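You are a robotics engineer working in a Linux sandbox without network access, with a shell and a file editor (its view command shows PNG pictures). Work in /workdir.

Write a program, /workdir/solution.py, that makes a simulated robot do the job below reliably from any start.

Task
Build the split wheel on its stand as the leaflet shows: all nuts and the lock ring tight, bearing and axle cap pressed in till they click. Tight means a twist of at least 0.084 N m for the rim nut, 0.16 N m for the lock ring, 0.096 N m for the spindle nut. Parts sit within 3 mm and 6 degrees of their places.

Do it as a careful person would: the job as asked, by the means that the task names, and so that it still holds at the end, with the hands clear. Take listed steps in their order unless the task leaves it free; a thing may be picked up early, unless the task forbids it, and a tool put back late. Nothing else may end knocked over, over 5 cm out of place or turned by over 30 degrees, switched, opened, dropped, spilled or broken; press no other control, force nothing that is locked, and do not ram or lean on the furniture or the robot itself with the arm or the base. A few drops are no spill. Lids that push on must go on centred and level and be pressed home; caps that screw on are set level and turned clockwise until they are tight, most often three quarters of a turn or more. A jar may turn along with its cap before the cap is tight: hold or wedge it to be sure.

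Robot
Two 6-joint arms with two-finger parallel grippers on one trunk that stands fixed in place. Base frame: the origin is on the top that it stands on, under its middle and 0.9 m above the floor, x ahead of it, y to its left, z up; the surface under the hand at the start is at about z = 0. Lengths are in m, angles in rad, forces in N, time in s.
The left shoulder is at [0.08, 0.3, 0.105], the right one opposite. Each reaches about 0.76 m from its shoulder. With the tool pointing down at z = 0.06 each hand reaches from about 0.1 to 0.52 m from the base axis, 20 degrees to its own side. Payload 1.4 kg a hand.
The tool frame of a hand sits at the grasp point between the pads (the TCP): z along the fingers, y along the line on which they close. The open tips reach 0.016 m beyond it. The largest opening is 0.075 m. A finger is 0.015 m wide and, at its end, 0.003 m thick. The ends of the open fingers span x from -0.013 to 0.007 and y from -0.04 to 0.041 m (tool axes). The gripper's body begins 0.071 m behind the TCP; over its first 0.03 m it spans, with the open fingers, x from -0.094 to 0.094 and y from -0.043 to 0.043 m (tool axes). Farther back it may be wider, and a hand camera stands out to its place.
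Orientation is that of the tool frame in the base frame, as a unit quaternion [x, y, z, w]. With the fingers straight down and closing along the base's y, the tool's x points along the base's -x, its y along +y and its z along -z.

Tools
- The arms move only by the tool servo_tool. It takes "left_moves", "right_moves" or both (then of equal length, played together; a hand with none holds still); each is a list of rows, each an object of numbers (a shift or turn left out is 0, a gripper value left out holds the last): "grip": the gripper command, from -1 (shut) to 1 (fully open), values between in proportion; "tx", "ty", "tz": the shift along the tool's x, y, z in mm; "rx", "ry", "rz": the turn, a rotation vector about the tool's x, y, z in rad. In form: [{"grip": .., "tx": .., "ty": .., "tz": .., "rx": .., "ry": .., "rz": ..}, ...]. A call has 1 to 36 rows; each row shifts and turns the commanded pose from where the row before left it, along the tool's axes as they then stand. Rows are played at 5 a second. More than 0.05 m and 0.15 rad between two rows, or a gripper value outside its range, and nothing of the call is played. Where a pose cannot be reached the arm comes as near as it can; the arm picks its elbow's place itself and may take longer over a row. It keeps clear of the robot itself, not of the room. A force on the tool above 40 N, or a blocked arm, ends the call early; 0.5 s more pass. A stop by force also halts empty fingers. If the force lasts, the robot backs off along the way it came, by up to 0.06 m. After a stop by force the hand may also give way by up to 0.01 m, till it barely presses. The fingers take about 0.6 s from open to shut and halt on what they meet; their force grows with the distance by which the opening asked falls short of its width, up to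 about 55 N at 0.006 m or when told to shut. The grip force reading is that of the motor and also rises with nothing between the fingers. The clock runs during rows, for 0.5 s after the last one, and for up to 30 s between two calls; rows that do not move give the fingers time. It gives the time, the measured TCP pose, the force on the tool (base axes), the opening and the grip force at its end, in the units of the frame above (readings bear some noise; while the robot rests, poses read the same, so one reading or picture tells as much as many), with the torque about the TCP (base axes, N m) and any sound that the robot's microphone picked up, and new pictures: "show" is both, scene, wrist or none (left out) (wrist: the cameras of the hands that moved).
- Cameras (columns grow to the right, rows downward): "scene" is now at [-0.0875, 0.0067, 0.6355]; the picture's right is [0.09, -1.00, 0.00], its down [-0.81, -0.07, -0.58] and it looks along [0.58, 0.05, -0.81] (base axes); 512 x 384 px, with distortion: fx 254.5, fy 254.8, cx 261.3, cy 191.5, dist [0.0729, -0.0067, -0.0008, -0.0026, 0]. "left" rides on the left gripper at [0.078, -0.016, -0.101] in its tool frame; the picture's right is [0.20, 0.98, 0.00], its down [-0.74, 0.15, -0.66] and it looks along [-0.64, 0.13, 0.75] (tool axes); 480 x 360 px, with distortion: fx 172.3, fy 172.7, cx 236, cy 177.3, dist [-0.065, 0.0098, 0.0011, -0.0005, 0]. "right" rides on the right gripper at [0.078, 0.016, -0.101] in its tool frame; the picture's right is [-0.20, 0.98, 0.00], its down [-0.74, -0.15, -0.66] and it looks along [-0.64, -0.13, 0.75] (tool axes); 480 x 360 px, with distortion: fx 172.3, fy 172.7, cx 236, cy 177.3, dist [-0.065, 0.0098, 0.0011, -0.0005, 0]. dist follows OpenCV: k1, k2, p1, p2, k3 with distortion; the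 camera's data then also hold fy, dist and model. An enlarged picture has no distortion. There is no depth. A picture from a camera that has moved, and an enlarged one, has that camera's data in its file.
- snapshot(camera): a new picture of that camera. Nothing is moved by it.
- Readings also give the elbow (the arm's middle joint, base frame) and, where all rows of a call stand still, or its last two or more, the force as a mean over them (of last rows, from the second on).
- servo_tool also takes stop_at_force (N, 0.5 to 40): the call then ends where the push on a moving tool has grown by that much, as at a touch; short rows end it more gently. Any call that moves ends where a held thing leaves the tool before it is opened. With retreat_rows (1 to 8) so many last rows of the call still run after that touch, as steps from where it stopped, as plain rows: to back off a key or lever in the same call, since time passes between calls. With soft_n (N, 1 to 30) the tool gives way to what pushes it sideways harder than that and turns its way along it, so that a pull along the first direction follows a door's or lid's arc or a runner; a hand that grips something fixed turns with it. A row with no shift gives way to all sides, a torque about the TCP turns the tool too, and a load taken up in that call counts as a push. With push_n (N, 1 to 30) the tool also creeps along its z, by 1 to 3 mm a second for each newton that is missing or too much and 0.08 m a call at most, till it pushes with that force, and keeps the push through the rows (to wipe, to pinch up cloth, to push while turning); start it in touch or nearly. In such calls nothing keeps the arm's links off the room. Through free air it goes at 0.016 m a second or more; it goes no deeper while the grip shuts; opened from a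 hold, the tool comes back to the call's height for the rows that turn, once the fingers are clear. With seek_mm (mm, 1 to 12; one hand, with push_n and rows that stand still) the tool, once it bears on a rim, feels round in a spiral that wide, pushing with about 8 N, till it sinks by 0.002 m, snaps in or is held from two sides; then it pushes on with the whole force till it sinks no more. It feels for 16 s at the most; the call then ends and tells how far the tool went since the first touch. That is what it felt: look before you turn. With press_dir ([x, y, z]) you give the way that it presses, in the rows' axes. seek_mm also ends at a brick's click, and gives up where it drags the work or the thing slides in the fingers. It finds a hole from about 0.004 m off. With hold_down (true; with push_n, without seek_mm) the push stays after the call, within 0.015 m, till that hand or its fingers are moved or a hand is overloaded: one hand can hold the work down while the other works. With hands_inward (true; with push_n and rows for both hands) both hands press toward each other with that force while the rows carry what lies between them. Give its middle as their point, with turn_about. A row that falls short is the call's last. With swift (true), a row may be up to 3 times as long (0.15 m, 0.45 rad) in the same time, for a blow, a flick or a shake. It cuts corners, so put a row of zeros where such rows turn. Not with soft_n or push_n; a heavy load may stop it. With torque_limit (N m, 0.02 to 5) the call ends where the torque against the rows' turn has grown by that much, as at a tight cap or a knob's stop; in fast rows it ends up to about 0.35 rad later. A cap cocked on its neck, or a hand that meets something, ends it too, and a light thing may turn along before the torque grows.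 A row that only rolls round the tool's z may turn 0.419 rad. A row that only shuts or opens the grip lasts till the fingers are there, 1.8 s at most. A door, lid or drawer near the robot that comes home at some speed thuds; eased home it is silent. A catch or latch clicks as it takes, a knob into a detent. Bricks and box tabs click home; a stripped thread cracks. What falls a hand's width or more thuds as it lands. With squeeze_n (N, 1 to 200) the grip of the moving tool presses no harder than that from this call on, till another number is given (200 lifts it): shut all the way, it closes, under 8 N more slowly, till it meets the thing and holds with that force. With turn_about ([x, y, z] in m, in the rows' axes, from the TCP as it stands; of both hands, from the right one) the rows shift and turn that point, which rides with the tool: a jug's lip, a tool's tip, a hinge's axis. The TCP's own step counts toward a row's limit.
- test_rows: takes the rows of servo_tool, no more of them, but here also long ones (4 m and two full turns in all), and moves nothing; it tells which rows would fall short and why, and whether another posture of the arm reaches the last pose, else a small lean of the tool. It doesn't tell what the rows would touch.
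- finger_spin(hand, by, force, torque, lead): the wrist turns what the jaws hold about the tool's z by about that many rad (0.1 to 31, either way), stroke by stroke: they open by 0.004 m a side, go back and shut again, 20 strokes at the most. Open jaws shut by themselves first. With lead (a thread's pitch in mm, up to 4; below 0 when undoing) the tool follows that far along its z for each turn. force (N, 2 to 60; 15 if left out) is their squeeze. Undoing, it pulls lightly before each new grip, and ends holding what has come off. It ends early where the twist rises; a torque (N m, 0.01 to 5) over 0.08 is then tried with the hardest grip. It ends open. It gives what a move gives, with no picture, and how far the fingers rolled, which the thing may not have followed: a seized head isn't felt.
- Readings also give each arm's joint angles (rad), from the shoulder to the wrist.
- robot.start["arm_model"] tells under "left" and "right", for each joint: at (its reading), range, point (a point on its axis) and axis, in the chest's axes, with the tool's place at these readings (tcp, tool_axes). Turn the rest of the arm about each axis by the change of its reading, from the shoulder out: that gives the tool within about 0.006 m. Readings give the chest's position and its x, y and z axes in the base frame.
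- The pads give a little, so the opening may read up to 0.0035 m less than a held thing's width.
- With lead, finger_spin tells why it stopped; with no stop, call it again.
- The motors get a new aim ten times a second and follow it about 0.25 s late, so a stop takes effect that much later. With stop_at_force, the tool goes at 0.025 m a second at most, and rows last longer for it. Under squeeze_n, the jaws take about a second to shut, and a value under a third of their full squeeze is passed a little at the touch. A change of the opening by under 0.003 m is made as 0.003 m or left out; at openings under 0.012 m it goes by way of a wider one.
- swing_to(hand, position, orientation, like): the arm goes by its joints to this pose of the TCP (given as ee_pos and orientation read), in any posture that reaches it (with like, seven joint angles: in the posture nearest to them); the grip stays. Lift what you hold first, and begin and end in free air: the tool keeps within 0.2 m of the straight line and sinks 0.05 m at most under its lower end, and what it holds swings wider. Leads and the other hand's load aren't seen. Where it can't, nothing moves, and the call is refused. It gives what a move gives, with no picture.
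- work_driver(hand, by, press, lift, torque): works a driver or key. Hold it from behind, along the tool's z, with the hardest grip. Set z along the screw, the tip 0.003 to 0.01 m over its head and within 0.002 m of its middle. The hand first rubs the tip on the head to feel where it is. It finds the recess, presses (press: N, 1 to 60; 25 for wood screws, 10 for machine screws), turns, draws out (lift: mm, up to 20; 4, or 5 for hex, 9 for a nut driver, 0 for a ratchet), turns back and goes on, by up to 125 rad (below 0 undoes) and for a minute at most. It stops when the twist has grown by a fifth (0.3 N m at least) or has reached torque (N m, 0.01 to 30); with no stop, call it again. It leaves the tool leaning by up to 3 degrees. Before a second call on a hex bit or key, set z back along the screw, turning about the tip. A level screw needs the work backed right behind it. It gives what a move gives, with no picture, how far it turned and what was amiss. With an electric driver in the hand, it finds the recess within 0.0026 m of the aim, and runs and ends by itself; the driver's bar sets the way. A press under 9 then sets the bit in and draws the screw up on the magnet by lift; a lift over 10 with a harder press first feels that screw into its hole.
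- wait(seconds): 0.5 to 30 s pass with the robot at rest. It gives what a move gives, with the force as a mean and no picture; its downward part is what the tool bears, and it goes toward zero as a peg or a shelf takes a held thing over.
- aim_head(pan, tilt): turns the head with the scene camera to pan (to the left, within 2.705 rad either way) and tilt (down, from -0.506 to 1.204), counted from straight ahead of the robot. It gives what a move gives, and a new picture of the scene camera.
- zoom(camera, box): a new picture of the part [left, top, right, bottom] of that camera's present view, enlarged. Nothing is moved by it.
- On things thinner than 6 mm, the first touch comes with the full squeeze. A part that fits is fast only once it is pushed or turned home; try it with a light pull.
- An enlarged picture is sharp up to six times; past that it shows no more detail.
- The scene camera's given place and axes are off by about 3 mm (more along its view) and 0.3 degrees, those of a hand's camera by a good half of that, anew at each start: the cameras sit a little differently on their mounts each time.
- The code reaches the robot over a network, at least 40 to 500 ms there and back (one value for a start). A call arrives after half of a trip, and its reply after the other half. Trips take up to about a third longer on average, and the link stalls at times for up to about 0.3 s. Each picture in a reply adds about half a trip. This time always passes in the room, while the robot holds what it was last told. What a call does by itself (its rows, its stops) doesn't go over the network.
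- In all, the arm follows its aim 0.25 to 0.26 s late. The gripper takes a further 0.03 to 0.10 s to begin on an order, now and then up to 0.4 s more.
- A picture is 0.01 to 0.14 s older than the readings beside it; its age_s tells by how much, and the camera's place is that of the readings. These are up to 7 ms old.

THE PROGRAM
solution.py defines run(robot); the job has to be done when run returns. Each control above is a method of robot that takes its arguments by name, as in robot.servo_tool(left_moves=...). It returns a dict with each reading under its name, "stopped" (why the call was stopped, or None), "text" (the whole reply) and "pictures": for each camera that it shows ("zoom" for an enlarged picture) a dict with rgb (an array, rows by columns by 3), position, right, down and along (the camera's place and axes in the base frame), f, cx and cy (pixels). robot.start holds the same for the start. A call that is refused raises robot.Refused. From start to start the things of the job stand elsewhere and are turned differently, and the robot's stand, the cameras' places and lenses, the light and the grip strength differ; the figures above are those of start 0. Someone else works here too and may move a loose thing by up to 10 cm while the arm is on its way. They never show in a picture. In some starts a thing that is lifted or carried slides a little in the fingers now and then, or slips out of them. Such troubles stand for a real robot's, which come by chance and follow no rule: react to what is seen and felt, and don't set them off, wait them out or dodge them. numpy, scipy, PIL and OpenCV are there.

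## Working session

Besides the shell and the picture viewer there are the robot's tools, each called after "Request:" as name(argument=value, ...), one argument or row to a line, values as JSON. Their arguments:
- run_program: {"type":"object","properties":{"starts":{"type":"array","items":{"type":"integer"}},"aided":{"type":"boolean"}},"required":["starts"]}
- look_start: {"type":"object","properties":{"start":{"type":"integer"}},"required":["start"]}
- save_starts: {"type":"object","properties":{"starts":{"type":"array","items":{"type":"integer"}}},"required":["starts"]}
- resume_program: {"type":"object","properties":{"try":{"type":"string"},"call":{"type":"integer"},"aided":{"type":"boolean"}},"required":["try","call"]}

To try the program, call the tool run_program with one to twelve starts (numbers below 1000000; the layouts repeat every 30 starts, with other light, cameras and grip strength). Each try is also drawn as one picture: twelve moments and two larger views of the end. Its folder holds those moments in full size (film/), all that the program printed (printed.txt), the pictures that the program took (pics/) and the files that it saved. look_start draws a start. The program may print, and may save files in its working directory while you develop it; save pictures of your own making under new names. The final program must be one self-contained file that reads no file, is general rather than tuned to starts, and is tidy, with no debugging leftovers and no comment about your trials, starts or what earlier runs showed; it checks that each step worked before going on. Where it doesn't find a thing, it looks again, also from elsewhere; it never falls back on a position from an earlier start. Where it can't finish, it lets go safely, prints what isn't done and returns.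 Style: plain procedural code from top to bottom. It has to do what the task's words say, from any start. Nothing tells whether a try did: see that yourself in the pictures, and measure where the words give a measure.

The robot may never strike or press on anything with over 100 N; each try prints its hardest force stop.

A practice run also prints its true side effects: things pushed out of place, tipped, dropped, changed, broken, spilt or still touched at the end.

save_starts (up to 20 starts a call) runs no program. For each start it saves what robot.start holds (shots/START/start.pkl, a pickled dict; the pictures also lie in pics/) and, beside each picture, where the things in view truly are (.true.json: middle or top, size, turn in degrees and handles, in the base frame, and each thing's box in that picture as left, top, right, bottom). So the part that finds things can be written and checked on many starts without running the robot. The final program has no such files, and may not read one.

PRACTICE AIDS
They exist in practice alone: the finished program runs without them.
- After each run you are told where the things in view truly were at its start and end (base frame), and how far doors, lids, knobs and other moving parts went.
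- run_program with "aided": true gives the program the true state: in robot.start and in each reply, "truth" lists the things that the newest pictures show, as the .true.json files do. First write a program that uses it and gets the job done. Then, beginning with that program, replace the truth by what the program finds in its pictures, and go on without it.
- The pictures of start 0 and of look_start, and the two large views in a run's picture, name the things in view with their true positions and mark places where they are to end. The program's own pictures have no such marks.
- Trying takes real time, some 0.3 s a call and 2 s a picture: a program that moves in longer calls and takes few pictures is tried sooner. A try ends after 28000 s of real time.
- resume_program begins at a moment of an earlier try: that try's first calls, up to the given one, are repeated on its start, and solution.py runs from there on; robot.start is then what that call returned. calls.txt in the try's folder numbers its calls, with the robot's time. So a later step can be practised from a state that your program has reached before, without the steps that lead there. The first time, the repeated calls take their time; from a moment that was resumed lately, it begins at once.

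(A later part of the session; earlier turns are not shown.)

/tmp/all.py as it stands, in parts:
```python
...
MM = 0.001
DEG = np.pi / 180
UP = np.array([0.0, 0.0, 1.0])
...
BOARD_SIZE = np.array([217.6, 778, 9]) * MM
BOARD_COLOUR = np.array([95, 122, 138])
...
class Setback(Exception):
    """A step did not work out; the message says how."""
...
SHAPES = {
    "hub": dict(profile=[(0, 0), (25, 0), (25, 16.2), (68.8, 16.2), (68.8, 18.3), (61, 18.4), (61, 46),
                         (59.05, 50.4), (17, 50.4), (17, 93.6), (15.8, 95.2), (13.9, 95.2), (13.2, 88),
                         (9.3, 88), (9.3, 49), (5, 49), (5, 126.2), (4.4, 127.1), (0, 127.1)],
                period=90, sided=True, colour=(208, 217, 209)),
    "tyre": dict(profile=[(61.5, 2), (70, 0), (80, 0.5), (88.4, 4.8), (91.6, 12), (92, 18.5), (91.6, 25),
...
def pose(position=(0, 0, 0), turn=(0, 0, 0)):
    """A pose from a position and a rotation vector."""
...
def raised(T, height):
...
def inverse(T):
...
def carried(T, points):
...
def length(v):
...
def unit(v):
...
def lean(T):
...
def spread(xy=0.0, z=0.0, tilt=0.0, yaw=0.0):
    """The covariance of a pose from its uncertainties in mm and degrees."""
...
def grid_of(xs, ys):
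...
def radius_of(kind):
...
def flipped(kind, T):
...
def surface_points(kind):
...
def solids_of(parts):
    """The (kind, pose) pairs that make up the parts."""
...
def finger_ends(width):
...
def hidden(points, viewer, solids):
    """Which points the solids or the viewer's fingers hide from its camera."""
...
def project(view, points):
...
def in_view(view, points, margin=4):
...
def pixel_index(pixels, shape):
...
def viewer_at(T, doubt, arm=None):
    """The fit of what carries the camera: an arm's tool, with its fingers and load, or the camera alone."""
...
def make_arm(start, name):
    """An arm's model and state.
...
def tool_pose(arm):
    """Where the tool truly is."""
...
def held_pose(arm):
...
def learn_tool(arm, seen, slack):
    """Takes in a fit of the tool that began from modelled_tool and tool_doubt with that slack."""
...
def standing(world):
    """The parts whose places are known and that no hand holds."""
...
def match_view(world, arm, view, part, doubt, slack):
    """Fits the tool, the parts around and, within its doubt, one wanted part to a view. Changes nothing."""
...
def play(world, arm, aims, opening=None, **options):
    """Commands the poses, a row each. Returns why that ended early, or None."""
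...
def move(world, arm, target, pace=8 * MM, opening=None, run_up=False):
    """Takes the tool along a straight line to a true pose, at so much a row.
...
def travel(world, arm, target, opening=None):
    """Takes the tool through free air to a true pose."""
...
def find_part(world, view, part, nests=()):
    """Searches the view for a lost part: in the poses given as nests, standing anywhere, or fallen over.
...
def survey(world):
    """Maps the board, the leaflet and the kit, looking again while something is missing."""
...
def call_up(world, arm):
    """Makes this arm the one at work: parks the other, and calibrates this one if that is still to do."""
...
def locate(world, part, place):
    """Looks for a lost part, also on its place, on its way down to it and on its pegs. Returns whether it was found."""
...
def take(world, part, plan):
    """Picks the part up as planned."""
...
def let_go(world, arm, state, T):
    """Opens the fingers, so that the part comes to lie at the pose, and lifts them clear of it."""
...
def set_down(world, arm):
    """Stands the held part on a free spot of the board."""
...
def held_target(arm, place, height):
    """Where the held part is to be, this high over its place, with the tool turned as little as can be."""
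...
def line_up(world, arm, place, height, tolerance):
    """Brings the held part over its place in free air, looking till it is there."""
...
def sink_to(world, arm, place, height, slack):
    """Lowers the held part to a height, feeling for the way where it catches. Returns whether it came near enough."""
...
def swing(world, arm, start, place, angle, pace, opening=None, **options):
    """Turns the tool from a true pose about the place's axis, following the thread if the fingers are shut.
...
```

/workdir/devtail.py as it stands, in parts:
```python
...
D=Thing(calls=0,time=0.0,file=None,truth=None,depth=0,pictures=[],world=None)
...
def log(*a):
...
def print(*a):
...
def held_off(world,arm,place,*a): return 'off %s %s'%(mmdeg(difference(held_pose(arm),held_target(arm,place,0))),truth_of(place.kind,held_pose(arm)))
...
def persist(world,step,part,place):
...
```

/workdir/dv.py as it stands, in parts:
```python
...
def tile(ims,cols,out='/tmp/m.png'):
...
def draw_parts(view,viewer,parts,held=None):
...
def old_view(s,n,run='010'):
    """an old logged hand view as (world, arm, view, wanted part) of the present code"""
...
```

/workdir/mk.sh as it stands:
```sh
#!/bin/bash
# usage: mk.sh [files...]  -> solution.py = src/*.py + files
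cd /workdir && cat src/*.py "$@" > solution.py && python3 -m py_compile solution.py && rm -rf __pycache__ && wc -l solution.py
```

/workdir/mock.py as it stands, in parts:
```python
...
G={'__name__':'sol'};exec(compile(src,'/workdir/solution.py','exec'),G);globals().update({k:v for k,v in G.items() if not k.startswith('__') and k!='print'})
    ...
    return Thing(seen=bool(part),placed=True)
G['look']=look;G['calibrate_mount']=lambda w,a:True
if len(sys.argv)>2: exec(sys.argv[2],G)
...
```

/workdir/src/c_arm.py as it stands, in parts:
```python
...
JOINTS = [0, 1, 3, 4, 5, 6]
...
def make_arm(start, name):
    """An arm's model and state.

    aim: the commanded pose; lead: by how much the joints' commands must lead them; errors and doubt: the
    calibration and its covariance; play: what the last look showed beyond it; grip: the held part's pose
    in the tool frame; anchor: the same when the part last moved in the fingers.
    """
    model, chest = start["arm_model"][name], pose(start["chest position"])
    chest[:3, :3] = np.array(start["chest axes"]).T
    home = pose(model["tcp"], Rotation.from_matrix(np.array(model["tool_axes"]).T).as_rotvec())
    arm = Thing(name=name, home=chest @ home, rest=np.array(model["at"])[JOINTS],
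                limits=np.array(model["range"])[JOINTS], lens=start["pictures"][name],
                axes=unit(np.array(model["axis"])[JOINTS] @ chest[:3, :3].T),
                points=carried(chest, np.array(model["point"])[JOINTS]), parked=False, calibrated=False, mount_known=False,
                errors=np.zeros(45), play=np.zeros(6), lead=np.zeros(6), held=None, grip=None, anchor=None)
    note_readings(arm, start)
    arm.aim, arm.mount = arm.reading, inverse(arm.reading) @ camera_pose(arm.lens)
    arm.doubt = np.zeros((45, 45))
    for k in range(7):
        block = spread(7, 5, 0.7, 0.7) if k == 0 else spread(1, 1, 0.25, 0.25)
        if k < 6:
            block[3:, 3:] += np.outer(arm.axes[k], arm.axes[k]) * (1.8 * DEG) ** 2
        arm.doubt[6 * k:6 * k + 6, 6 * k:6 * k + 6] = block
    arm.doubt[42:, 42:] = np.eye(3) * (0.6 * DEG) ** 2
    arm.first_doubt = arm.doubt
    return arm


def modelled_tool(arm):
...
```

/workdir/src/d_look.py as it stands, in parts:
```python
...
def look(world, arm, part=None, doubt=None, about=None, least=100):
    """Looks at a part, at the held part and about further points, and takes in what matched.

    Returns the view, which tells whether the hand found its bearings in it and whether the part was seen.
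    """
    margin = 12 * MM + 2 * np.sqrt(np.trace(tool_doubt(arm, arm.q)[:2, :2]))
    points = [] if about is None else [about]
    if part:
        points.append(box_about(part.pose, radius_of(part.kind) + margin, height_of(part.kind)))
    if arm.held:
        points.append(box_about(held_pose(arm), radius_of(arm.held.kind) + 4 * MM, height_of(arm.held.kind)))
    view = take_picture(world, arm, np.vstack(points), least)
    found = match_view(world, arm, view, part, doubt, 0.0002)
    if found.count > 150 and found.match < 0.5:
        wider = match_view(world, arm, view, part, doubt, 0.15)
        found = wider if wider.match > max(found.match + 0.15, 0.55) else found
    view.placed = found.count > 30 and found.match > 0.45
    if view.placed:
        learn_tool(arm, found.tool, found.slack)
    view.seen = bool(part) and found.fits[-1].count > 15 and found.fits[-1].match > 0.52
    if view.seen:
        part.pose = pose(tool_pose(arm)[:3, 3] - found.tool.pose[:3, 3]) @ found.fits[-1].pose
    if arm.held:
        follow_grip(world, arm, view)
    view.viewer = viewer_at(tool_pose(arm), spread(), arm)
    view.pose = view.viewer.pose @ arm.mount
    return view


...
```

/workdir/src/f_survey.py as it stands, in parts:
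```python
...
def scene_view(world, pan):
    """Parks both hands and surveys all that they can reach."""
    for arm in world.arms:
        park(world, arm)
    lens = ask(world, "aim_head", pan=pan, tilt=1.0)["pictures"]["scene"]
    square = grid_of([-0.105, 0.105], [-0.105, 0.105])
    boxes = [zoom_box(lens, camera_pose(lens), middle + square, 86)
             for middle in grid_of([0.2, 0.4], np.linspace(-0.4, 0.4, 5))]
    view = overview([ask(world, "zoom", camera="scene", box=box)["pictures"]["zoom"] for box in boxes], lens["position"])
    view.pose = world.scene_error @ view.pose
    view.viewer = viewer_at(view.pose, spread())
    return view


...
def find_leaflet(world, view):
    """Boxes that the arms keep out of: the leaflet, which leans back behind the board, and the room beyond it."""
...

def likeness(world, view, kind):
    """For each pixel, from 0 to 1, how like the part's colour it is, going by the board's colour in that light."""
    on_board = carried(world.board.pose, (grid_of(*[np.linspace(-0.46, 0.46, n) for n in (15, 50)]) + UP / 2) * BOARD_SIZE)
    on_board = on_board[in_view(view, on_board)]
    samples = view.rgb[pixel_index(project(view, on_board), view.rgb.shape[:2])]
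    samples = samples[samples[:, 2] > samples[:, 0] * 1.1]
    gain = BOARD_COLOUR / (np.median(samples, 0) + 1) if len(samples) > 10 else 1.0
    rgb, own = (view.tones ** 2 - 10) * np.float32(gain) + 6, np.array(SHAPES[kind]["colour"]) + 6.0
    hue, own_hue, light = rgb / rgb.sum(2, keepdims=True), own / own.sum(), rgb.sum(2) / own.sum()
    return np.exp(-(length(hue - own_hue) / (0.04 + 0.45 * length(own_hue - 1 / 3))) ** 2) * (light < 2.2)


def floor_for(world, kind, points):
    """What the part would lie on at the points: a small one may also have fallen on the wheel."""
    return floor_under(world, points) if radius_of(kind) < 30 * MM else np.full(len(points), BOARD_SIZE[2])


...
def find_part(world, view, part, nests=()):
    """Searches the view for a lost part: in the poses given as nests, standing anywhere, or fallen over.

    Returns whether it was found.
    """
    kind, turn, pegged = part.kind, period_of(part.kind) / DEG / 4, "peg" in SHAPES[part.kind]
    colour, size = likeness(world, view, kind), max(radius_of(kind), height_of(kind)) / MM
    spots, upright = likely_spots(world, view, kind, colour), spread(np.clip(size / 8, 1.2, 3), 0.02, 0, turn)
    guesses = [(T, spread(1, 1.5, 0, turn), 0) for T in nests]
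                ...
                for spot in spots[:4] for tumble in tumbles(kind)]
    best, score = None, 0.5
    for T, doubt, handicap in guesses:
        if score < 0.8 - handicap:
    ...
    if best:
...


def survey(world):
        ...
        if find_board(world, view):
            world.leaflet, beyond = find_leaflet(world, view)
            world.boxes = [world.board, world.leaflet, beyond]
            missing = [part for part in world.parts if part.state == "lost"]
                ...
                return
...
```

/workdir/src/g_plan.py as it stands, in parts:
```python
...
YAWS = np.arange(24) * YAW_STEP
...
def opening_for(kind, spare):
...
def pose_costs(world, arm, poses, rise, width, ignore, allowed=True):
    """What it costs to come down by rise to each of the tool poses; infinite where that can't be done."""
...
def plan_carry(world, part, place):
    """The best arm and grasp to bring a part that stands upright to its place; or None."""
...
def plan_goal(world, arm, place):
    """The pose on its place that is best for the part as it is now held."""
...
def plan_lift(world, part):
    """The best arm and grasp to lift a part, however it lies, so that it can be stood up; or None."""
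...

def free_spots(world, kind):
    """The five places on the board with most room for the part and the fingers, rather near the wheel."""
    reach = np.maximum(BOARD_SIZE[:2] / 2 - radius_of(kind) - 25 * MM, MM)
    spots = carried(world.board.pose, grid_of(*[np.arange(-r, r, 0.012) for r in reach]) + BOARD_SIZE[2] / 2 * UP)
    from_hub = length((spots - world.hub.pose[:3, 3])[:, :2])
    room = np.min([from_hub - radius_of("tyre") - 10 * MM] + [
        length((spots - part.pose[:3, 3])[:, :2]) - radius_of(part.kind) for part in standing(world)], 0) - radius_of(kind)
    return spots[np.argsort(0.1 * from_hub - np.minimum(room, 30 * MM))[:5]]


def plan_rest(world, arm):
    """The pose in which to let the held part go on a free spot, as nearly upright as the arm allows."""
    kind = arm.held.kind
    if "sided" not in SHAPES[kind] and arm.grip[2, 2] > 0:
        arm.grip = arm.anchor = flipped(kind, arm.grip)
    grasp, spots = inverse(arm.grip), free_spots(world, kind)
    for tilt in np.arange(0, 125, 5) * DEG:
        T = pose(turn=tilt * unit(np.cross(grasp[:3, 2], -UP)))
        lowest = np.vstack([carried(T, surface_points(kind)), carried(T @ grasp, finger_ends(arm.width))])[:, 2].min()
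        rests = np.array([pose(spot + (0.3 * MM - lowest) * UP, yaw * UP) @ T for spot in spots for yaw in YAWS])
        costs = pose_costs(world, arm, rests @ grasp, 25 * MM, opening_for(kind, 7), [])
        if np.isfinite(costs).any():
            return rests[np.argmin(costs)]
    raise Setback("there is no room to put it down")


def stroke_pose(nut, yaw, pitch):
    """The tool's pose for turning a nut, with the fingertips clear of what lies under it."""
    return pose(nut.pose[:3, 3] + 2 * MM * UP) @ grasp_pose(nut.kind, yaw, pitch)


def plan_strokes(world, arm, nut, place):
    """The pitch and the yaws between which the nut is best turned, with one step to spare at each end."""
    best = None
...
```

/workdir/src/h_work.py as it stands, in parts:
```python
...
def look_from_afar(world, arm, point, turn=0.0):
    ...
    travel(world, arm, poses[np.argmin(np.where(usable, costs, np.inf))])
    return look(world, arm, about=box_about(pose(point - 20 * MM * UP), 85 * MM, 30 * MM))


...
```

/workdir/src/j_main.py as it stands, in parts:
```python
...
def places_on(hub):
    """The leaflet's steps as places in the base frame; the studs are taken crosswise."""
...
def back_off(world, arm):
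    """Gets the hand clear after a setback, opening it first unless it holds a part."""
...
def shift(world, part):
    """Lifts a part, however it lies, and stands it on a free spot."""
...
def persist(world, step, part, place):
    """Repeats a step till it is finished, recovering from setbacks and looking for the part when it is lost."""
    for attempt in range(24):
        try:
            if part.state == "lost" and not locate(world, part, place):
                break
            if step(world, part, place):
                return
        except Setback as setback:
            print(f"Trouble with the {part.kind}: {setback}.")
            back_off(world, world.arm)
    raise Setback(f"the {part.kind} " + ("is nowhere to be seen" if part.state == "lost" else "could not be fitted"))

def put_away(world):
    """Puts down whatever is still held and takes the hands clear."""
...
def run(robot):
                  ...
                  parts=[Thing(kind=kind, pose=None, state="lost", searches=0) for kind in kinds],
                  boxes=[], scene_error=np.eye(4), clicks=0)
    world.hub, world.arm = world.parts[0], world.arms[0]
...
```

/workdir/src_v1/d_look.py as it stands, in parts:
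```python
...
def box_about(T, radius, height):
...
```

View /tmp/m.png

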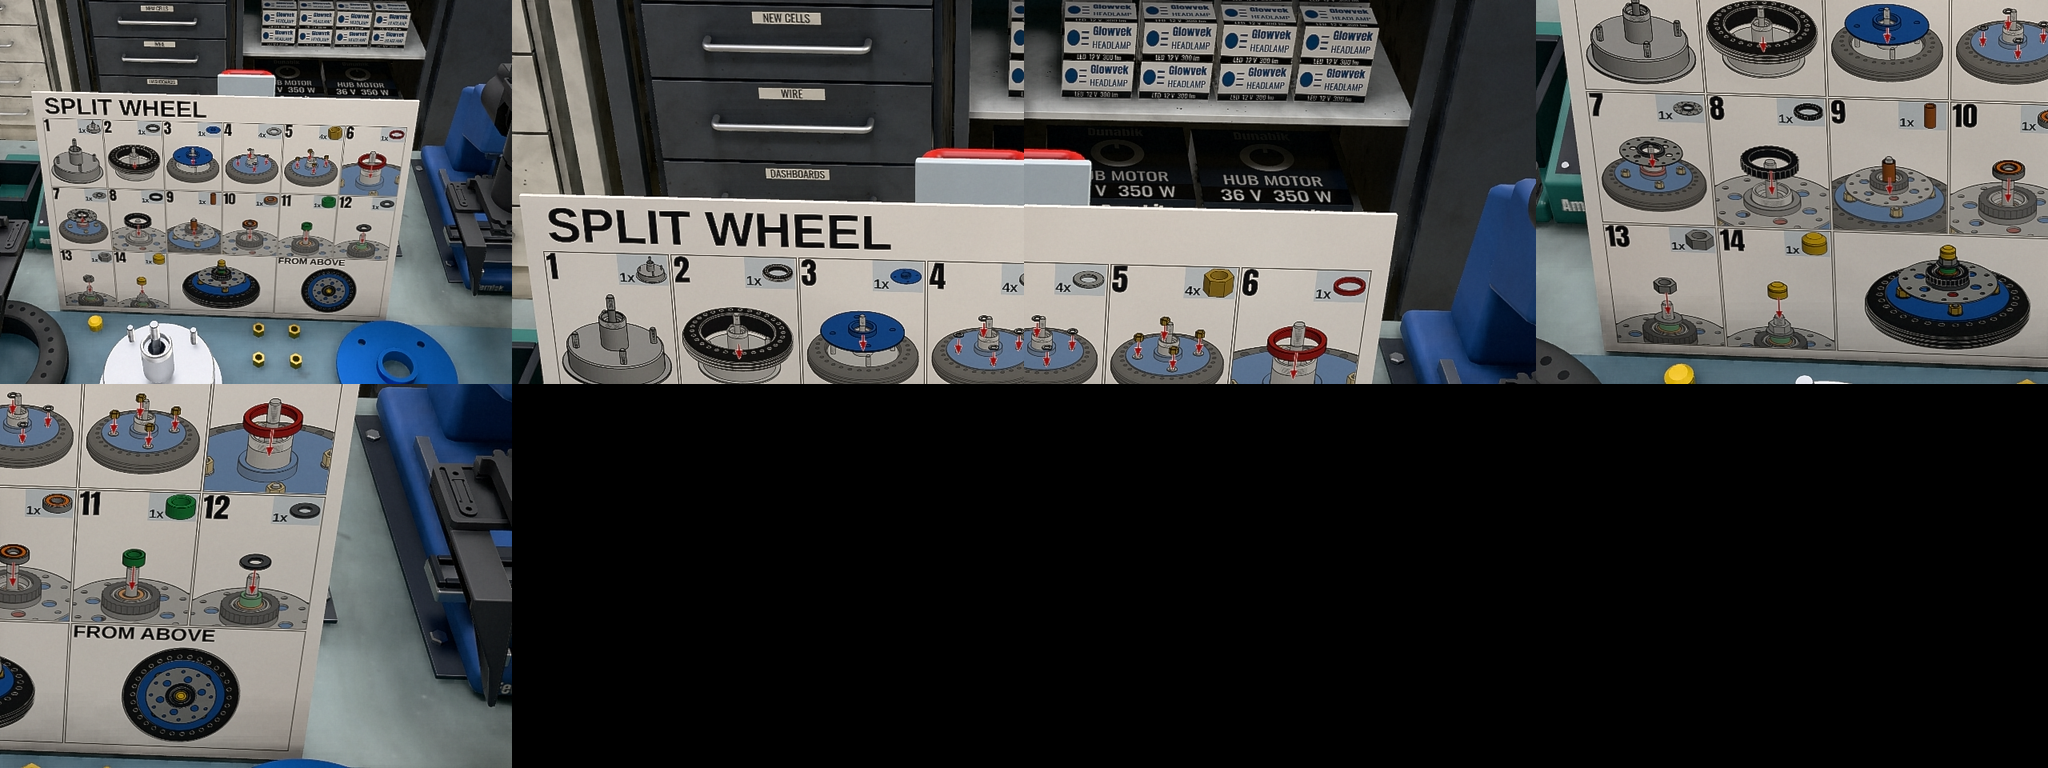

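```bash
cd /workdir && python3 - <<'E'
s=open('src/g_plan.py').read()
a=s.index('def free_spots');b=s.index('def stroke_pose')
s=s[:a]+'''def free_spots(world, kind):
    """Some places on the board with room for the part and the fingers, and what each costs."""
    reach = np.maximum(BOARD_SIZE[:2] / 2 - radius_of(kind) - 20 * MM, MM)
    spots = carried(world.board.pose, grid_of(*[np.arange(-r, r, 0.006) for r in reach]) + BOARD_SIZE[2] / 2 * UP)
    from_hub = length((spots - world.hub.pose[:3, 3])[:, :2])
    room = [length((spots - part.pose[:3, 3])[:, :2]) - radius_of(part.kind) for part in standing(world)]
    room = np.min(room + [from_hub - radius_of("tyre") - 10 * MM], 0) - radius_of(kind)
    costs, best = 6 * from_hub - 200 * np.minimum(room, 25 * MM), []
    for k in np.argsort(costs):
        if len(best) < 6 and room[k] > MM and all(length(spots[k] - spots[other]) > 0.04 for other in best):
            best.append(k)
    if not best:
        raise Setback("there is no room to put it down")
    return spots[best], costs[best]


def plan_rest(world, arm):
    """The pose in which to let the held part go on a free spot, as nearly upright as the arm allows."""
    kind = arm.held.kind
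    if "sided" not in SHAPES[kind] and arm.grip[2, 2] > 0:
        arm.grip = arm.anchor = flipped(kind, arm.grip)
    grasp, (spots, spot_costs) = inverse(arm.grip), free_spots(world, kind)
    for tilt in np.arange(0, 125, 5) * DEG:
        T = pose(turn=tilt * unit(np.cross(grasp[:3, 2], -UP)))
        lowest = np.vstack([carried(T, surface_points(kind)), carried(T @ grasp, finger_ends(arm.width))])[:, 2].min()
        rests = np.array([pose(spot + (0.3 * MM - lowest) * UP, yaw * UP) @ T for spot in spots for yaw in YAWS])
        costs = pose_costs(world, arm, rests @ grasp, 25 * MM, opening_for(kind, 7), [])
        if np.isfinite(costs).any():
            return rests[np.argmin(costs + spot_costs.repeat(len(YAWS)))]
    raise Setback("there is no room to put it down")


'''+s[b:]
open('src/g_plan.py','w').write(s)
s=open('src/j_main.py').read()
s=s.replace('''    for attempt in range(24):
        try:
            if part.state == "lost" and not locate(world, part, place):
                break
            if step(world, part, place):
                return
        except Setback as setback:
            print(f"Trouble with the {part.kind}: {setback}.")
            back_off(world, world.arm)
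''','''    troubles = []
    for attempt in range(30):
        try:
            if part.state == "lost" and not locate(world, part, place):
                break
            if step(world, part, place):
                return
        except Setback as setback:
            print(f"Trouble with the {part.kind}: {setback}.")
            back_off(world, world.arm)
            troubles.append(str(setback))
            if troubles.count(str(setback)) > 5:
                break
''')
open('src/j_main.py','w').write(s)
E
cat > exp3.py <<'E'


# ---- batch A: partial jobs
_deliver=deliver
def deliver(world,arm,place):
    if 'nut' not in place.kind: return _deliver(world,arm,place)
    travel(world,arm,raised(plan_goal(world,arm,place),place.rise)@inverse(arm.grip))
    line_up(world,arm,place,place.gates[0]+3.5*MM,0.7*MM)
    sink_to(world,arm,place,place.gates[0]-7*MM,3.7*MM)
    h=(held_pose(arm)-place.pose)[2,3]
    if h>place.gates[0]-0.7*MM:
        move(world,arm,held_target(arm,place,place.gates[0]+9*MM)@inverse(arm.grip));raise Setback('dev: on top')
    if h<place.gates[0]-3.7*MM: sink_to(world,arm,place,1*MM,12*MM)
    place.rest=(held_pose(arm)-place.pose)[2,3];log('REST',place.rest*1000)
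    swing(world,arm,raised(tool_pose(arm),-1.5*MM),place,-place.first_turn,0.14,torque_limit=place.twist)
    log(held_off(world,arm,place))
    let_go(world,arm,'placed',held_target(arm,place,place.rest))
def fumble(world,part,spot,tilt):
    plan=plan_lift(world,part);take(world,part,plan);arm=plan.arm
    if spot is None: spot=free_spots(world,part.kind)[0][0]
    rests=np.array([pose(spot+(25*MM+radius_of(part.kind)*np.sin(tilt*DEG))*UP,yaw*UP)@pose(turn=tilt*DEG*inverse(arm.grip)[:3,1]*-1) for yaw in YAWS])
    costs=pose_costs(world,arm,rests@inverse(arm.grip),10*MM,arm.width+.012,[]);log('FUMBLE',part.kind,costs.min())
    travel(world,arm,rests[np.argmin(costs)]@inverse(arm.grip))
    part.pose,part.state=held_pose(arm),'lost';arm.held=None
    play(world,arm,[arm.aim],arm.width+.012);back_off(world,arm)
def regain_step(world,part,place):
    if part.state=='held':
        set_down(world,world.arm);return getattr(part,'regained',False)
    plan=plan_carry(world,part,place) if lean(part.pose)<30*DEG else None
    take(world,part,plan) if plan else shift(world,part)
    part.regained=bool(plan);return False
JOBS={0:'R w0 n0 w1 n1!',1:'R w2 n2 w3 n3',2:'S T B G W N C',3:'T B G W N! C',4:'R D O L',5:'Y R w0 w1 w2 w3',
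 6:'fn0:55 rn0 fT:40 T',7:'R fw0:10 w0 fW:10 rW',8:'fC:55 rC fG:55 rG fB:30 rB',9:'R fD:10 D fO:5 O',10:'right R D T B',11:'R gw0:5 w0 gn0:50 rn0'}
KINDS=dict(Y='tyre',R='outer rim',w='rim washer',n='rim nut',D='disc spacer',O='brake rotor',L='lock ring',T='spacer tube',B='hub bearing',G='axle spacer',W='wide washer',N='spindle nut',S='spindle nut',C='axle cap')
def _run(robot):
    kinds=["hub"]+sorted((p.kind for p in places_on(np.eye(4))),key=list(SHAPES).index)
    world=Thing(robot=robot,arms=[make_arm(robot.start,n) for n in("left","right")],parts=[Thing(kind=k,pose=None,state="lost",searches=0) for k in kinds],boxes=[],scene_error=np.eye(4),clicks=0)
    world.hub,world.arm=world.parts[0],world.arms[0]
    survey(world);places=places_on(world.hub.pose);jobs=JOBS[D.start].split();mine={}
    if jobs[0]=='right': world.arms=world.arms[1:];jobs.pop(0)
    call_up(world,world.arms[0])
    for job in jobs:
        if D.time>LIMIT: break
        log('JOB',job);name,_,tilt=job.rstrip('!').partition(':');mode=name[0] if name[0] in 'fgr' else '';name=name[len(mode):]
        kind=KINDS[name[0]];place=[p for p in places if p.kind==kind][int(name[1:] or 0)]
        part=mine.setdefault(name,[p for p in world.parts if p.kind==kind and p.state!='placed'][0])
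        if job.endswith('!'): place.twist=0.9
        try:
            if name=='S': persist(world,clear_step,part,place)
            elif mode in('f','g'): fumble(world,part,None if mode=='f' else world.hub.pose[:3,3]+[-.048,0,.059],float(tilt))
            else: persist(world,regain_step if mode else fit_step,part,place)
        except Setback as e:
            print('Job %s failed: %s'%(job,e))
            if world.arm.held: break
    put_away(world)
LIMIT=430
_ask=ask
class Late(Exception): pass
def ask(world,control,**k):
    if D.time>LIMIT+90: raise Late()
    return _ask(world,control,**k)
E
./mk.sh devtail.py exp3.py && export OMP_NUM_THREADS=1 OPENBLAS_NUM_THREADS=1 && (timeout 500 python3 mock.py 2 > /tmp/o1 2>&1 &  timeout 500 python3 mock.py 10; wait; cat /tmp/o1); grep -hE "plan_|PRINT|CRASH|MOCK|JOB" /tmp/mock2/log.txt /tmp/mock10/log.txt| cut -c1-170
```

```text
2090 solution.py
104 Trouble with the hub bearing: it did not click.
117 Trouble with the hub bearing: it did not click.
130 Trouble with the hub bearing: it did not click.
143 Trouble with the hub bearing: it did not click.
156 Trouble with the hub bearing: it did not click.
169 Trouble with the hub bearing: it did not click.
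171 Job B failed: the hub bearing could not be fitted
end 173 270.0000000000004
sim time 270.0000000000004 cpu 53.418708086013794
180 Trouble with the axle cap: it did not click.
192 Trouble with the axle cap: it did not click.
204 Trouble with the axle cap: it did not click.
216 Trouble with the axle cap: it did not click.
228 Trouble with the axle cap: it did not click.
240 Trouble with the axle cap: it did not click.
242 Job C failed: the axle cap could not be fitted
end 243 450.00000000000034
sim time 450.00000000000034 cpu 69.39570879936218
  17   20.0 JOB S
  17   20.0  =plan_lift spindle nut -> plan left cost 1.2 pitch 0  
  24   31.8   =plan_rest left -> [239.1 384.7 9.3] yaw 150  
  32   53.2 JOB T
  32   53.2 =plan_carry spacer tube spacer tube -> plan left cost 2.1 pitch 16  1.4s
  41   70.8  =plan_goal left spacer tube -> [317.9 92.0 58.5] yaw 30  
  50   89.0 JOB B
  50   89.0 =plan_carry hub bearing hub bearing -> plan left cost 2.2 pitch 10  1.4s
  57  100.4  =plan_goal left hub bearing -> [317.9 92.0 97.0] yaw -0  
  66  115.2  =plan_press left hub bearing hub bearing -> [1.5 -1.5 16.2] yaw -45  
  76  130.8 JOB G
  76  130.8 =plan_carry axle spacer axle spacer -> plan left cost 2.7 pitch 10  1.7s
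  83  142.0  =plan_goal left axle spacer -> [317.9 92.0 105.0] yaw 15  
  92  158.0 JOB W
  92  158.0 =plan_carry wide washer wide washer -> plan left cost 1.3 pitch 10  1.3s
  99  168.6  =plan_goal left wide washer -> [317.9 92.0 115.0] yaw -15  
 108  182.8 JOB N
 108  182.8 =plan_carry spindle nut spindle nut -> plan left cost 2.4 pitch 10  
 115  196.0 =plan_goal left spindle nut -> [317.9 92.0 118.0] yaw 105  
 125  215.4  =plan_strokes left spindle nut spindle nut -> strokes [0.00 45.0 -135.0]  
 155  310.0 JOB C
 155  310.0 =plan_carry axle cap axle cap -> plan left cost 3.5 pitch 35  
 162  322.4  =plan_goal left axle cap -> [317.9 92.0 127.0] yaw -45  
 171  337.4  =plan_press left axle cap axle cap -> [2.9 -2.9 17.0] yaw -45  
 180  352.4 PRINT Trouble with the axle cap: it did not click.
 183  356.0  =plan_press left axle cap axle cap -> [2.9 -2.9 17.0] yaw -45  
 192  370.0 PRINT Trouble with the axle cap: it did not click.
 195  373.6  =plan_press left axle cap axle cap -> [2.9 -2.9 17.0] yaw -45  
 204  387.6 PRINT Trouble with the axle cap: it did not click.
 207  391.2  =plan_press left axle cap axle cap -> [2.9 -2.9 17.0] yaw -45  
 216  405.2 PRINT Trouble with the axle cap: it did not click.
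 219  408.8  =plan_press left axle cap axle cap -> [2.9 -2.9 17.0] yaw -45  
 228  422.8 PRINT Trouble with the axle cap: it did not click.
 231  426.4  =plan_press left axle cap axle cap -> [2.9 -2.9 17.0] yaw -45  
 240  440.4 PRINT Trouble with the axle cap: it did not click.
 242  444.0 PRINT Job C failed: the axle cap could not be fitted
  17   22.8 JOB R
  17   22.8 =plan_carry outer rim outer rim -> plan right cost 1.8 pitch 22  
  26   36.8  =plan_goal right outer rim -> [315.4 91.0 59.0] yaw 0  
  43   63.8 JOB D
  43   63.8 =plan_carry disc spacer disc spacer -> plan right cost 2.9 pitch 22  
  50   74.2  =plan_goal right disc spacer -> [315.4 91.0 78.0] yaw 0  
  62   93.4 JOB T
  62   93.4 =plan_carry spacer tube spacer tube -> plan right cost 2.8 pitch 22  
  69  105.8  =plan_goal right spacer tube -> [315.4 91.0 58.5] yaw 15  
  78  122.6 JOB B
  78  122.6 =plan_carry hub bearing hub bearing -> plan right cost 3.0 pitch 22  
  85  133.6  =plan_goal right hub bearing -> [315.4 91.0 97.0] yaw 0  
  94  148.2  =plan_press right hub bearing hub bearing -> [0.55 0.96 17.4] yaw 60  
 104  163.2 PRINT Trouble with the hub bearing: it did not click.
 107  166.8  =plan_press right hub bearing hub bearing -> [0.55 0.96 17.4] yaw 60  
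 117  182.0 PRINT Trouble with the hub bearing: it did not click.
 120  185.6  =plan_press right hub bearing hub bearing -> [0.55 0.96 17.4] yaw 60  
 130  200.8 PRINT Trouble with the hub bearing: it did not click.
 133  204.4  =plan_press right hub bearing hub bearing -> [0.55 0.96 17.4] yaw 60  
 143  219.6 PRINT Trouble with the hub bearing: it did not click.
 146  223.2  =plan_press right hub bearing hub bearing -> [0.55 0.96 17.4] yaw 60  
 156  238.4 PRINT Trouble with the hub bearing: it did not click.
 159  242.0  =plan_press right hub bearing hub bearing -> [0.55 0.96 17.4] yaw 60  
 169  257.2 PRINT Trouble with the hub bearing: it did not click.
 171  260.8 PRINT Job B failed: the hub bearing could not be fitted
```

```bash
cd /workdir && cat > /tmp/w4.py <<'E'
exec(open('/workdir/dv.py').read())
_tp=try_pose;SC=[]
def try_pose(*a):
    f=_tp(*a);SC.append(f);return f
ims=[]
for s,n in [(6,97),(6,179),(6,128),(7,101),(6,75),(2,160),(2,21),(7,21),(4,97)]:
    w,a,v,p=old_view(s,n);p.state='lost'
    f=match_view(w,a,v,None,None,0.0002)
    if f.count>30 and f.match>.45: learn_tool(a,f.tool,0.0002)
    v.viewer=viewer_at(tool_pose(a),spread(),a);v.pose=v.viewer.pose@a.mount
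    SC.clear();t=time.time();old=p.pose;ok=find_part(w,v,p)
    print(s,n,p.kind,ok,p.pose[:3,3]*1000,'was',old[:3,3]*1000,'lean %.0f'%(lean(p.pose)/DEG),'%.1fs'%(time.time()-t),[(round(f.score,2),round(f.match,2)) for f in sorted(SC,key=lambda f:-f.score)[:4]],len(SC))
    ims.append(draw_parts(v,v.viewer,[q for q in standing(w)]))
tile(ims,3)
E
python3 /tmp/w4.py
```

```text
6 97 rim washer False [349.34 127.37  68.4 ] was [349.34 127.37  68.4 ] lean 0 1.6s [(np.float64(0.12), np.float64(0.31)), (np.float64(0.12), np.float64(0.27)), (np.float64(0.12), np.float64(0.28)), (np.float64(0.11), np.float64(0.27))] 26
6 179 rim washer False [349.3   56.59  68.4 ] was [349.3   56.59  68.4 ] lean 0 2.2s [(np.float64(0.33), np.float64(0.38)), (np.float64(0.2), np.float64(0.46)), (np.float64(0.17), np.float64(0.3)), (np.float64(0.17), np.float64(0.29))] 40
6 128 rim washer False [278.73 127.44  68.4 ] was [278.73 127.44  68.4 ] lean 0 0.2s [(np.float64(0.1), np.float64(0.28)), (np.float64(0.0), np.float64(0.28))] 2
7 101 disc spacer False [244. -10.   9.] was [244. -10.   9.] lean 0 1.1s [(np.float64(0.15), np.float64(0.44)), (np.float64(0.13), np.float64(0.27)), (np.float64(0.11), np.float64(0.4)), (np.float64(0.07), np.float64(0.35))] 7
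6 75 rim washer True [272.14 422.05  18.  ] was [272. 422.  18.] lean 0 0.2s [(np.float64(0.89), np.float64(0.89))] 1
2 160 wide washer True [230.35 175.65  18.  ] was [230. 176.  18.] lean 0 0.3s [(np.float64(0.86), np.float64(0.86)), (np.float64(0.35), np.float64(0.42))] 2
2 21 spacer tube True [ 241.14 -160.4     9.  ] was [ 240. -158.    9.] lean 0 1.9s [(np.float64(0.67), np.float64(0.67)), (np.float64(0.31), np.float64(0.31)), (np.float64(0.31), np.float64(0.41)), (np.float64(0.31), np.float64(0.41))] 14
7 21 axle cap True [402.44 182.56   9.  ] was [402. 186.   9.] lean 0 0.5s [(np.float64(0.86), np.float64(0.86))] 1
4 97 brake rotor True [ 401.77 -260.92   19.  ] was [314.   92.   86.4] lean 0 0.8s [(np.float64(0.53), np.float64(0.53)), (np.float64(0.51), np.float64(0.51)), (np.float64(0.43), np.float64(0.53)), (np.float64(0.38), np.float64(0.38))] 9
```

View /tmp/m.png

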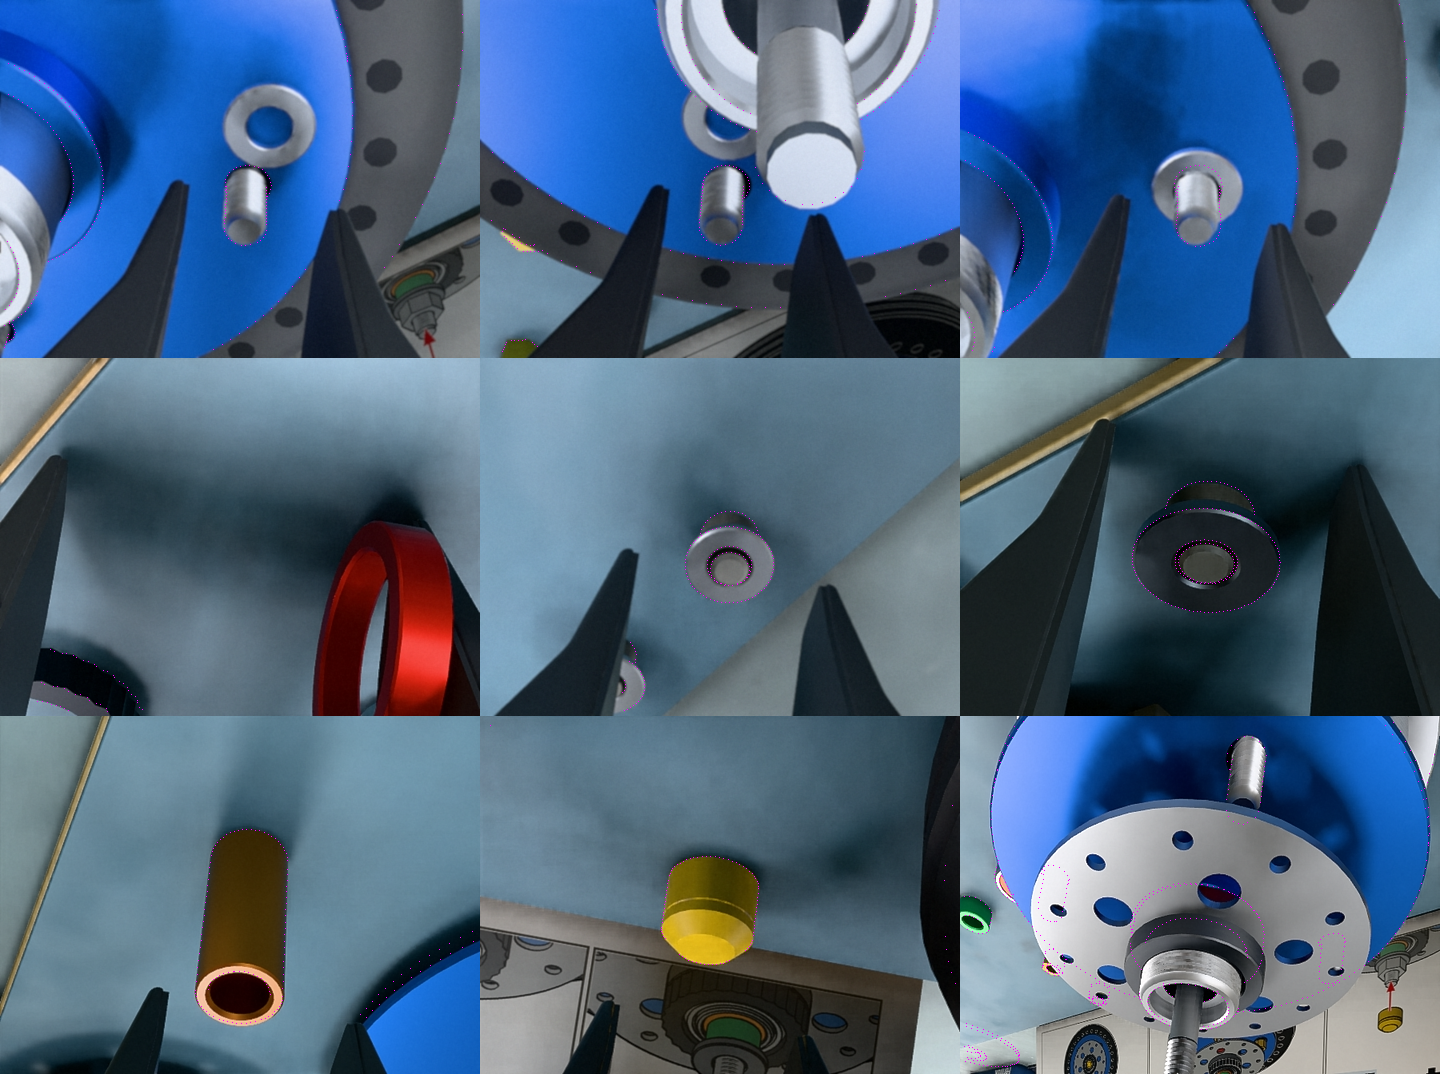

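```bash
cd /workdir && python3 - <<'E'
s=open('src/f_survey.py').read()
a=s.index('def likeness');b=s.index('def floor_for')
s=s[:a]+'''def colour_gain(world, view, otherwise):
    """The factors that give the board its known colour in this view, if enough of it shows."""
    spots = (grid_of(*[np.linspace(-0.46, 0.46, n) for n in (15, 50)]) + UP / 2) * BOARD_SIZE
    spots = carried(world.board.pose, spots)
    spots = spots[in_view(view, spots)]
    spots = spots[~hidden(spots, view.viewer, solids_of(standing(world)))]
    samples = view.rgb[pixel_index(project(view, spots), view.rgb.shape[:2])]
    samples = samples[samples[:, 2] > samples[:, 0] * 1.1]
    return np.float32(BOARD_COLOUR / (np.median(samples, 0) + 1)) if len(samples) > 25 else otherwise


def likeness(view, kind):
    """For each pixel, from 0 to 1, how like the part's colour it is."""
    rgb, own = (view.tones ** 2 - 10) * view.gain + 6, np.array(SHAPES[kind]["colour"]) + 6.0
    hue, own_hue, light = rgb / rgb.sum(2, keepdims=True), own / own.sum(), rgb.sum(2) / own.sum()
    return np.exp(-(length(hue - own_hue) / (0.04 + 0.45 * length(own_hue - 1 / 3))) ** 2) * (light < 2.2)


'''+s[b:]
s=s.replace("likeness(world, view,","likeness(view,")
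s=s.replace('''    view.viewer = viewer_at(view.pose, spread())
    return view
''','''    view.viewer, view.gain = viewer_at(view.pose, spread()), world.scene_gain
    return view
''')
s=s.replace('''            world.leaflet, beyond = find_leaflet(world, view)
''','''            view.gain = world.scene_gain = colour_gain(world, view, world.scene_gain)
            world.leaflet, beyond = find_leaflet(world, view)
''')
s=s.replace("best, score = None, 0.5\n","best, score = None, 0.55\n")
open('src/f_survey.py','w').write(s)
s=open('src/d_look.py').read()
s=s.replace('''    view.viewer = viewer_at(tool_pose(arm), spread(), arm)
''','''    view.viewer, view.gain = viewer_at(tool_pose(arm), spread(), arm), arm.gain
''')
open('src/d_look.py','w').write(s)
s=open('src/h_work.py').read()
s=s.replace('''    return look(world, arm, about=box_about(pose(point - 20 * MM * UP), 85 * MM, 30 * MM))
''','''    view = look(world, arm, about=box_about(pose(point - 20 * MM * UP), 85 * MM, 30 * MM))
    view.gain = arm.gain = colour_gain(world, view, arm.gain)
    return view
''')
open('src/h_work.py','w').write(s)
s=open('src/c_arm.py').read()
s=s.replace('''                points=carried(chest, np.array(model["point"])[JOINTS]), parked=False, calibrated=False, mount_known=False,
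''','''                points=carried(chest, np.array(model["point"])[JOINTS]),
                parked=False, calibrated=False, mount_known=False, gain=1.0,
''')
open('src/c_arm.py','w').write(s)
for f in('src/j_main.py','exp3.py','dv.py'):
    s=open(f).read()
    s=s.replace("scene_error=np.eye(4), clicks=0","scene_error=np.eye(4), scene_gain=1.0, clicks=0").replace("scene_error=np.eye(4),clicks=0","scene_error=np.eye(4),scene_gain=1.0,clicks=0")
    open(f,'w').write(s)
s=open('mock.py').read()
s=s.replace("G['look']=look;","G['look']=look;G['colour_gain']=lambda w,v,o,f=colour_gain:f(w,v,o) if hasattr(v,'rgb') else o;")
open('mock.py','w').write(s)
s=open('/tmp/w4.py').read()
s=s.replace("    SC.clear();t=time.time();old","    w0,a0,v0,_=old_view(s,17);v0.viewer=viewer_at(modelled_tool(a0),spread(),a0);f0=match_view(w0,a0,v0,None,None,0.0002);v0.viewer.pose=f0.tool.pose;v.gain=colour_gain(w0,v0,1.0);print(v.gain)\n    SC.clear();t=time.time();old").replace("ok=find_part(w,v,p)","ok=find_part(w,v,p,[old] if n in(128,97) else [])").replace("round(f.score,2),round(f.match,2)","'%.2f/%.2f'%(f.score,f.match)")
open('/tmp/w4.py','w').write(s)
E
sed -i 's/w.leaflet=w.boxes\[0\]/w.leaflet=w.boxes[0];v.gain=colour_gain(w,v,1.0)/' /tmp/s3.py
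export OMP_NUM_THREADS=1 OPENBLAS_NUM_THREADS=1; python3 /tmp/s3.py 0 2 3 6 9 10 > /tmp/o1 2>&1 & python3 /tmp/w4.py;  python3 /tmp/s3.py 1 4 5 7 8 11; wait; cat /tmp/o1
```

```text
[0.95 0.98 0.95]
6 97 rim washer True [339.97 138.75  67.38] was [349.34 127.37  68.4 ] lean 0 0.4s ['0.94/0.94', '0.40/0.40', '0.21/0.36'] 3
[0.95 0.98 0.95]
6 179 rim washer True [337.1   65.99  67.38] was [349.3   56.59  68.4 ] lean 0 0.6s ['0.83/0.83', '0.63/0.63'] 2
[0.95 0.98 0.95]
6 128 rim washer True [278.24 126.74  68.41] was [278.73 127.44  68.4 ] lean 0 0.5s ['0.85/0.85'] 1
[0.79 0.87 0.87]
7 101 disc spacer False [244. -10.   9.] was [244. -10.   9.] lean 0 1.2s ['0.19/0.44', '0.15/0.40', '0.14/0.27', '0.11/0.35'] 7
[0.95 0.98 0.95]
6 75 rim washer True [272.14 422.05  18.  ] was [272. 422.  18.] lean 0 0.2s ['0.89/0.89'] 1
[1.22 1.13 1.1 ]
2 160 wide washer True [230.35 175.65  18.  ] was [230. 176.  18.] lean 0 0.3s ['0.83/0.86', '0.36/0.42'] 2
[1.22 1.13 1.1 ]
2 21 spacer tube True [ 241.14 -160.4     9.  ] was [ 240. -158.    9.] lean 0 1.8s ['0.67/0.67', '0.31/0.31', '0.31/0.41', '0.31/0.41'] 14
[0.79 0.87 0.87]
7 21 axle cap True [402.44 182.56   9.  ] was [402. 186.   9.] lean 0 0.4s ['0.86/0.86'] 1
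[1.1  1.15 1.18]
4 97 brake rotor True [314.5   92.32  85.65] was [314.   92.   86.4] lean 0 1.0s ['0.73/0.73', '0.51/0.51', '0.43/0.53', '0.38/0.38'] 9
1 off [ 0.41  2.51 -0.21] hub yaw -0.1 leaf 0.44 [] 26.6s 
     h:0.89/1 t:1.00/1 or:0.87/1 br:0.79/7 ds:0.95/1 as:0.95/1 st:1.00/1 ac:1.00/1 rn:0.95/1 rn:0.98/1 rn:1.00/1 rn:0.95/1 hb:0.83/1 lr:0.91/1 sn:0.95/1 ww:0.86/3 rw:0.88/2 rw:0.97/4 rw:0.91/8 rw:0.91/14
4 off [-1.15 -6.64 -0.21] hub yaw -0.2 leaf 0.44 [] 24.4s 
     h:0.84/1 t:1.00/1 or:0.87/1 br:0.72/9 ds:0.92/1 as:0.98/1 st:1.00/1 ac:0.91/1 rn:1.00/1 rn:1.00/1 rn:0.95/1 rn:0.98/1 hb:0.98/1 lr:0.92/1 sn:0.91/1 ww:0.89/3 rw:0.94/4 rw:0.85/6 rw:0.84/12 rw:0.91/14
5 off [ 2.25  1.32 -0.2 ] hub yaw 0.0 leaf 0.44 [] 24.2s 
     h:0.83/1 t:1.00/1 or:0.81/1 br:0.71/9 ds:0.98/1 as:0.95/2 st:0.98/1 ac:0.96/1 rn:0.93/1 rn:0.93/1 rn:1.00/1 rn:0.98/1 hb:0.91/1 lr:0.92/1 sn:0.85/1 ww:0.82/2 rw:0.81/2 rw:0.97/4 rw:0.91/6 rw:0.81/12
7 off [0.05 2.14 0.27] hub yaw 0.3 leaf 0.44 [] 24.2s 
     h:0.89/1 t:1.00/1 or:0.92/1 br:0.81/2 ds:0.90/1 as:0.95/1 st:1.00/1 ac:1.00/1 rn:1.00/1 rn:0.95/1 rn:1.00/1 rn:0.95/1 hb:0.91/1 lr:0.92/1 sn:0.95/1 ww:0.89/3 rw:0.84/2 rw:0.81/6 rw:1.00/8 rw:0.94/12
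8 off [-1.76 -2.91 -0.18] hub yaw -0.2 leaf 0.44 [] 26.3s 
     h:0.85/1 t:0.99/1 or:0.84/1 br:0.73/9 ds:0.93/1 as:0.95/1 st:1.00/1 ac:0.87/1 rn:0.95/1 rn:0.86/1 rn:0.95/1 rn:0.98/1 hb:0.95/1 lr:0.94/1 sn:0.91/1 ww:0.95/3 rw:0.85/8 rw:0.78/41 rw:0.78/41 rw:0.72/41
11 off [ 0.29  0.4  -0.03] hub yaw 0.0 leaf 0.44 [] 23.8s 
     h:0.90/1 t:1.00/1 or:0.88/1 br:0.80/9 ds:0.94/1 as:0.92/1 st:1.00/1 ac:0.96/1 rn:1.00/1 rn:0.98/1 rn:0.98/1 rn:1.00/1 hb:0.86/1 lr:0.92/1 sn:0.93/1 ww:0.93/3 rw:0.88/2 rw:0.94/4 rw:0.81/4 rw:0.91/11
0 off [-0.5   3.41  0.2 ] hub yaw 0.3 leaf 0.44 [] 26.2s 
     h:0.86/1 t:0.98/1 or:0.90/1 br:0.80/2 ds:0.99/1 as:0.98/1 st:1.00/1 ac:0.96/1 rn:0.98/1 rn:1.00/1 rn:0.95/1 rn:1.00/1 hb:0.88/1 lr:0.91/1 sn:0.95/1 ww:0.91/3 rw:1.00/2 rw:0.91/2 rw:0.97/4 rw:0.88/5
2 off [ 3.97  0.81 -0.25] hub yaw -0.2 leaf 0.44 ['wide washer [-0.03 -1.13  0.  ] lean 0'] 25.5s 
     h:0.87/1 t:0.99/1 or:0.83/1 br:0.80/9 ds:0.97/1 as:0.95/1 st:1.00/1 ac:1.00/1 rn:1.00/1 rn:0.98/1 rn:0.95/1 rn:0.95/1 hb:0.93/1 lr:0.92/1 sn:0.91/1 ww:0.82/2 rw:0.81/3 rw:0.81/10 rw:0.85/12 rw:0.78/41
3 off [0.   8.48 0.05] hub yaw 0.2 leaf 0.44 [] 25.9s 
     h:0.86/1 t:0.98/1 or:0.82/1 br:0.80/9 ds:0.94/1 as:0.95/1 st:1.00/1 ac:0.96/1 rn:0.91/1 rn:0.98/1 rn:0.95/1 rn:0.98/1 hb:0.90/1 lr:0.91/1 sn:0.91/1 ww:0.86/2 rw:0.84/2 rw:0.84/4 rw:0.81/8 rw:0.84/39
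6 off [2.9  3.65 0.12] hub yaw 0.2 leaf 0.44 [] 23.9s 
     h:0.86/1 t:1.00/1 or:0.86/1 br:0.79/7 ds:0.96/1 as:0.95/1 st:1.00/1 ac:0.91/1 rn:1.00/1 rn:0.98/1 rn:0.95/1 rn:0.98/1 hb:0.93/1 lr:0.91/1 sn:0.93/1 ww:0.91/3 rw:0.88/2 rw:0.81/4 rw:0.97/10 rw:0.88/12
9 off [10.19 -4.88 -0.2 ] hub yaw -0.2 leaf 0.44 [] 24.3s 
     h:0.85/1 t:1.00/1 or:0.81/1 br:0.70/9 ds:0.96/1 as:0.95/1 st:0.96/1 ac:0.87/1 rn:1.00/1 rn:0.98/1 rn:1.00/1 rn:0.95/1 hb:0.94/1 lr:0.93/1 sn:0.89/1 ww:0.84/3 rw:0.81/2 rw:0.81/3 rw:0.88/6 rw:0.81/41
10 off [ 1.76 -0.91  0.12] hub yaw 0.2 leaf 0.44 [] 25.7s 
     h:0.84/1 t:0.99/1 or:0.83/1 br:0.72/9 ds:0.90/1 as:0.97/1 st:0.94/1 ac:0.83/1 rn:0.91/1 rn:0.93/1 rn:0.93/1 rn:0.98/1 hb:0.95/1 lr:0.94/1 sn:0.89/1 ww:0.89/3 rw:0.88/4 rw:0.72/33 rw:0.75/35 rw:0.72/37
```

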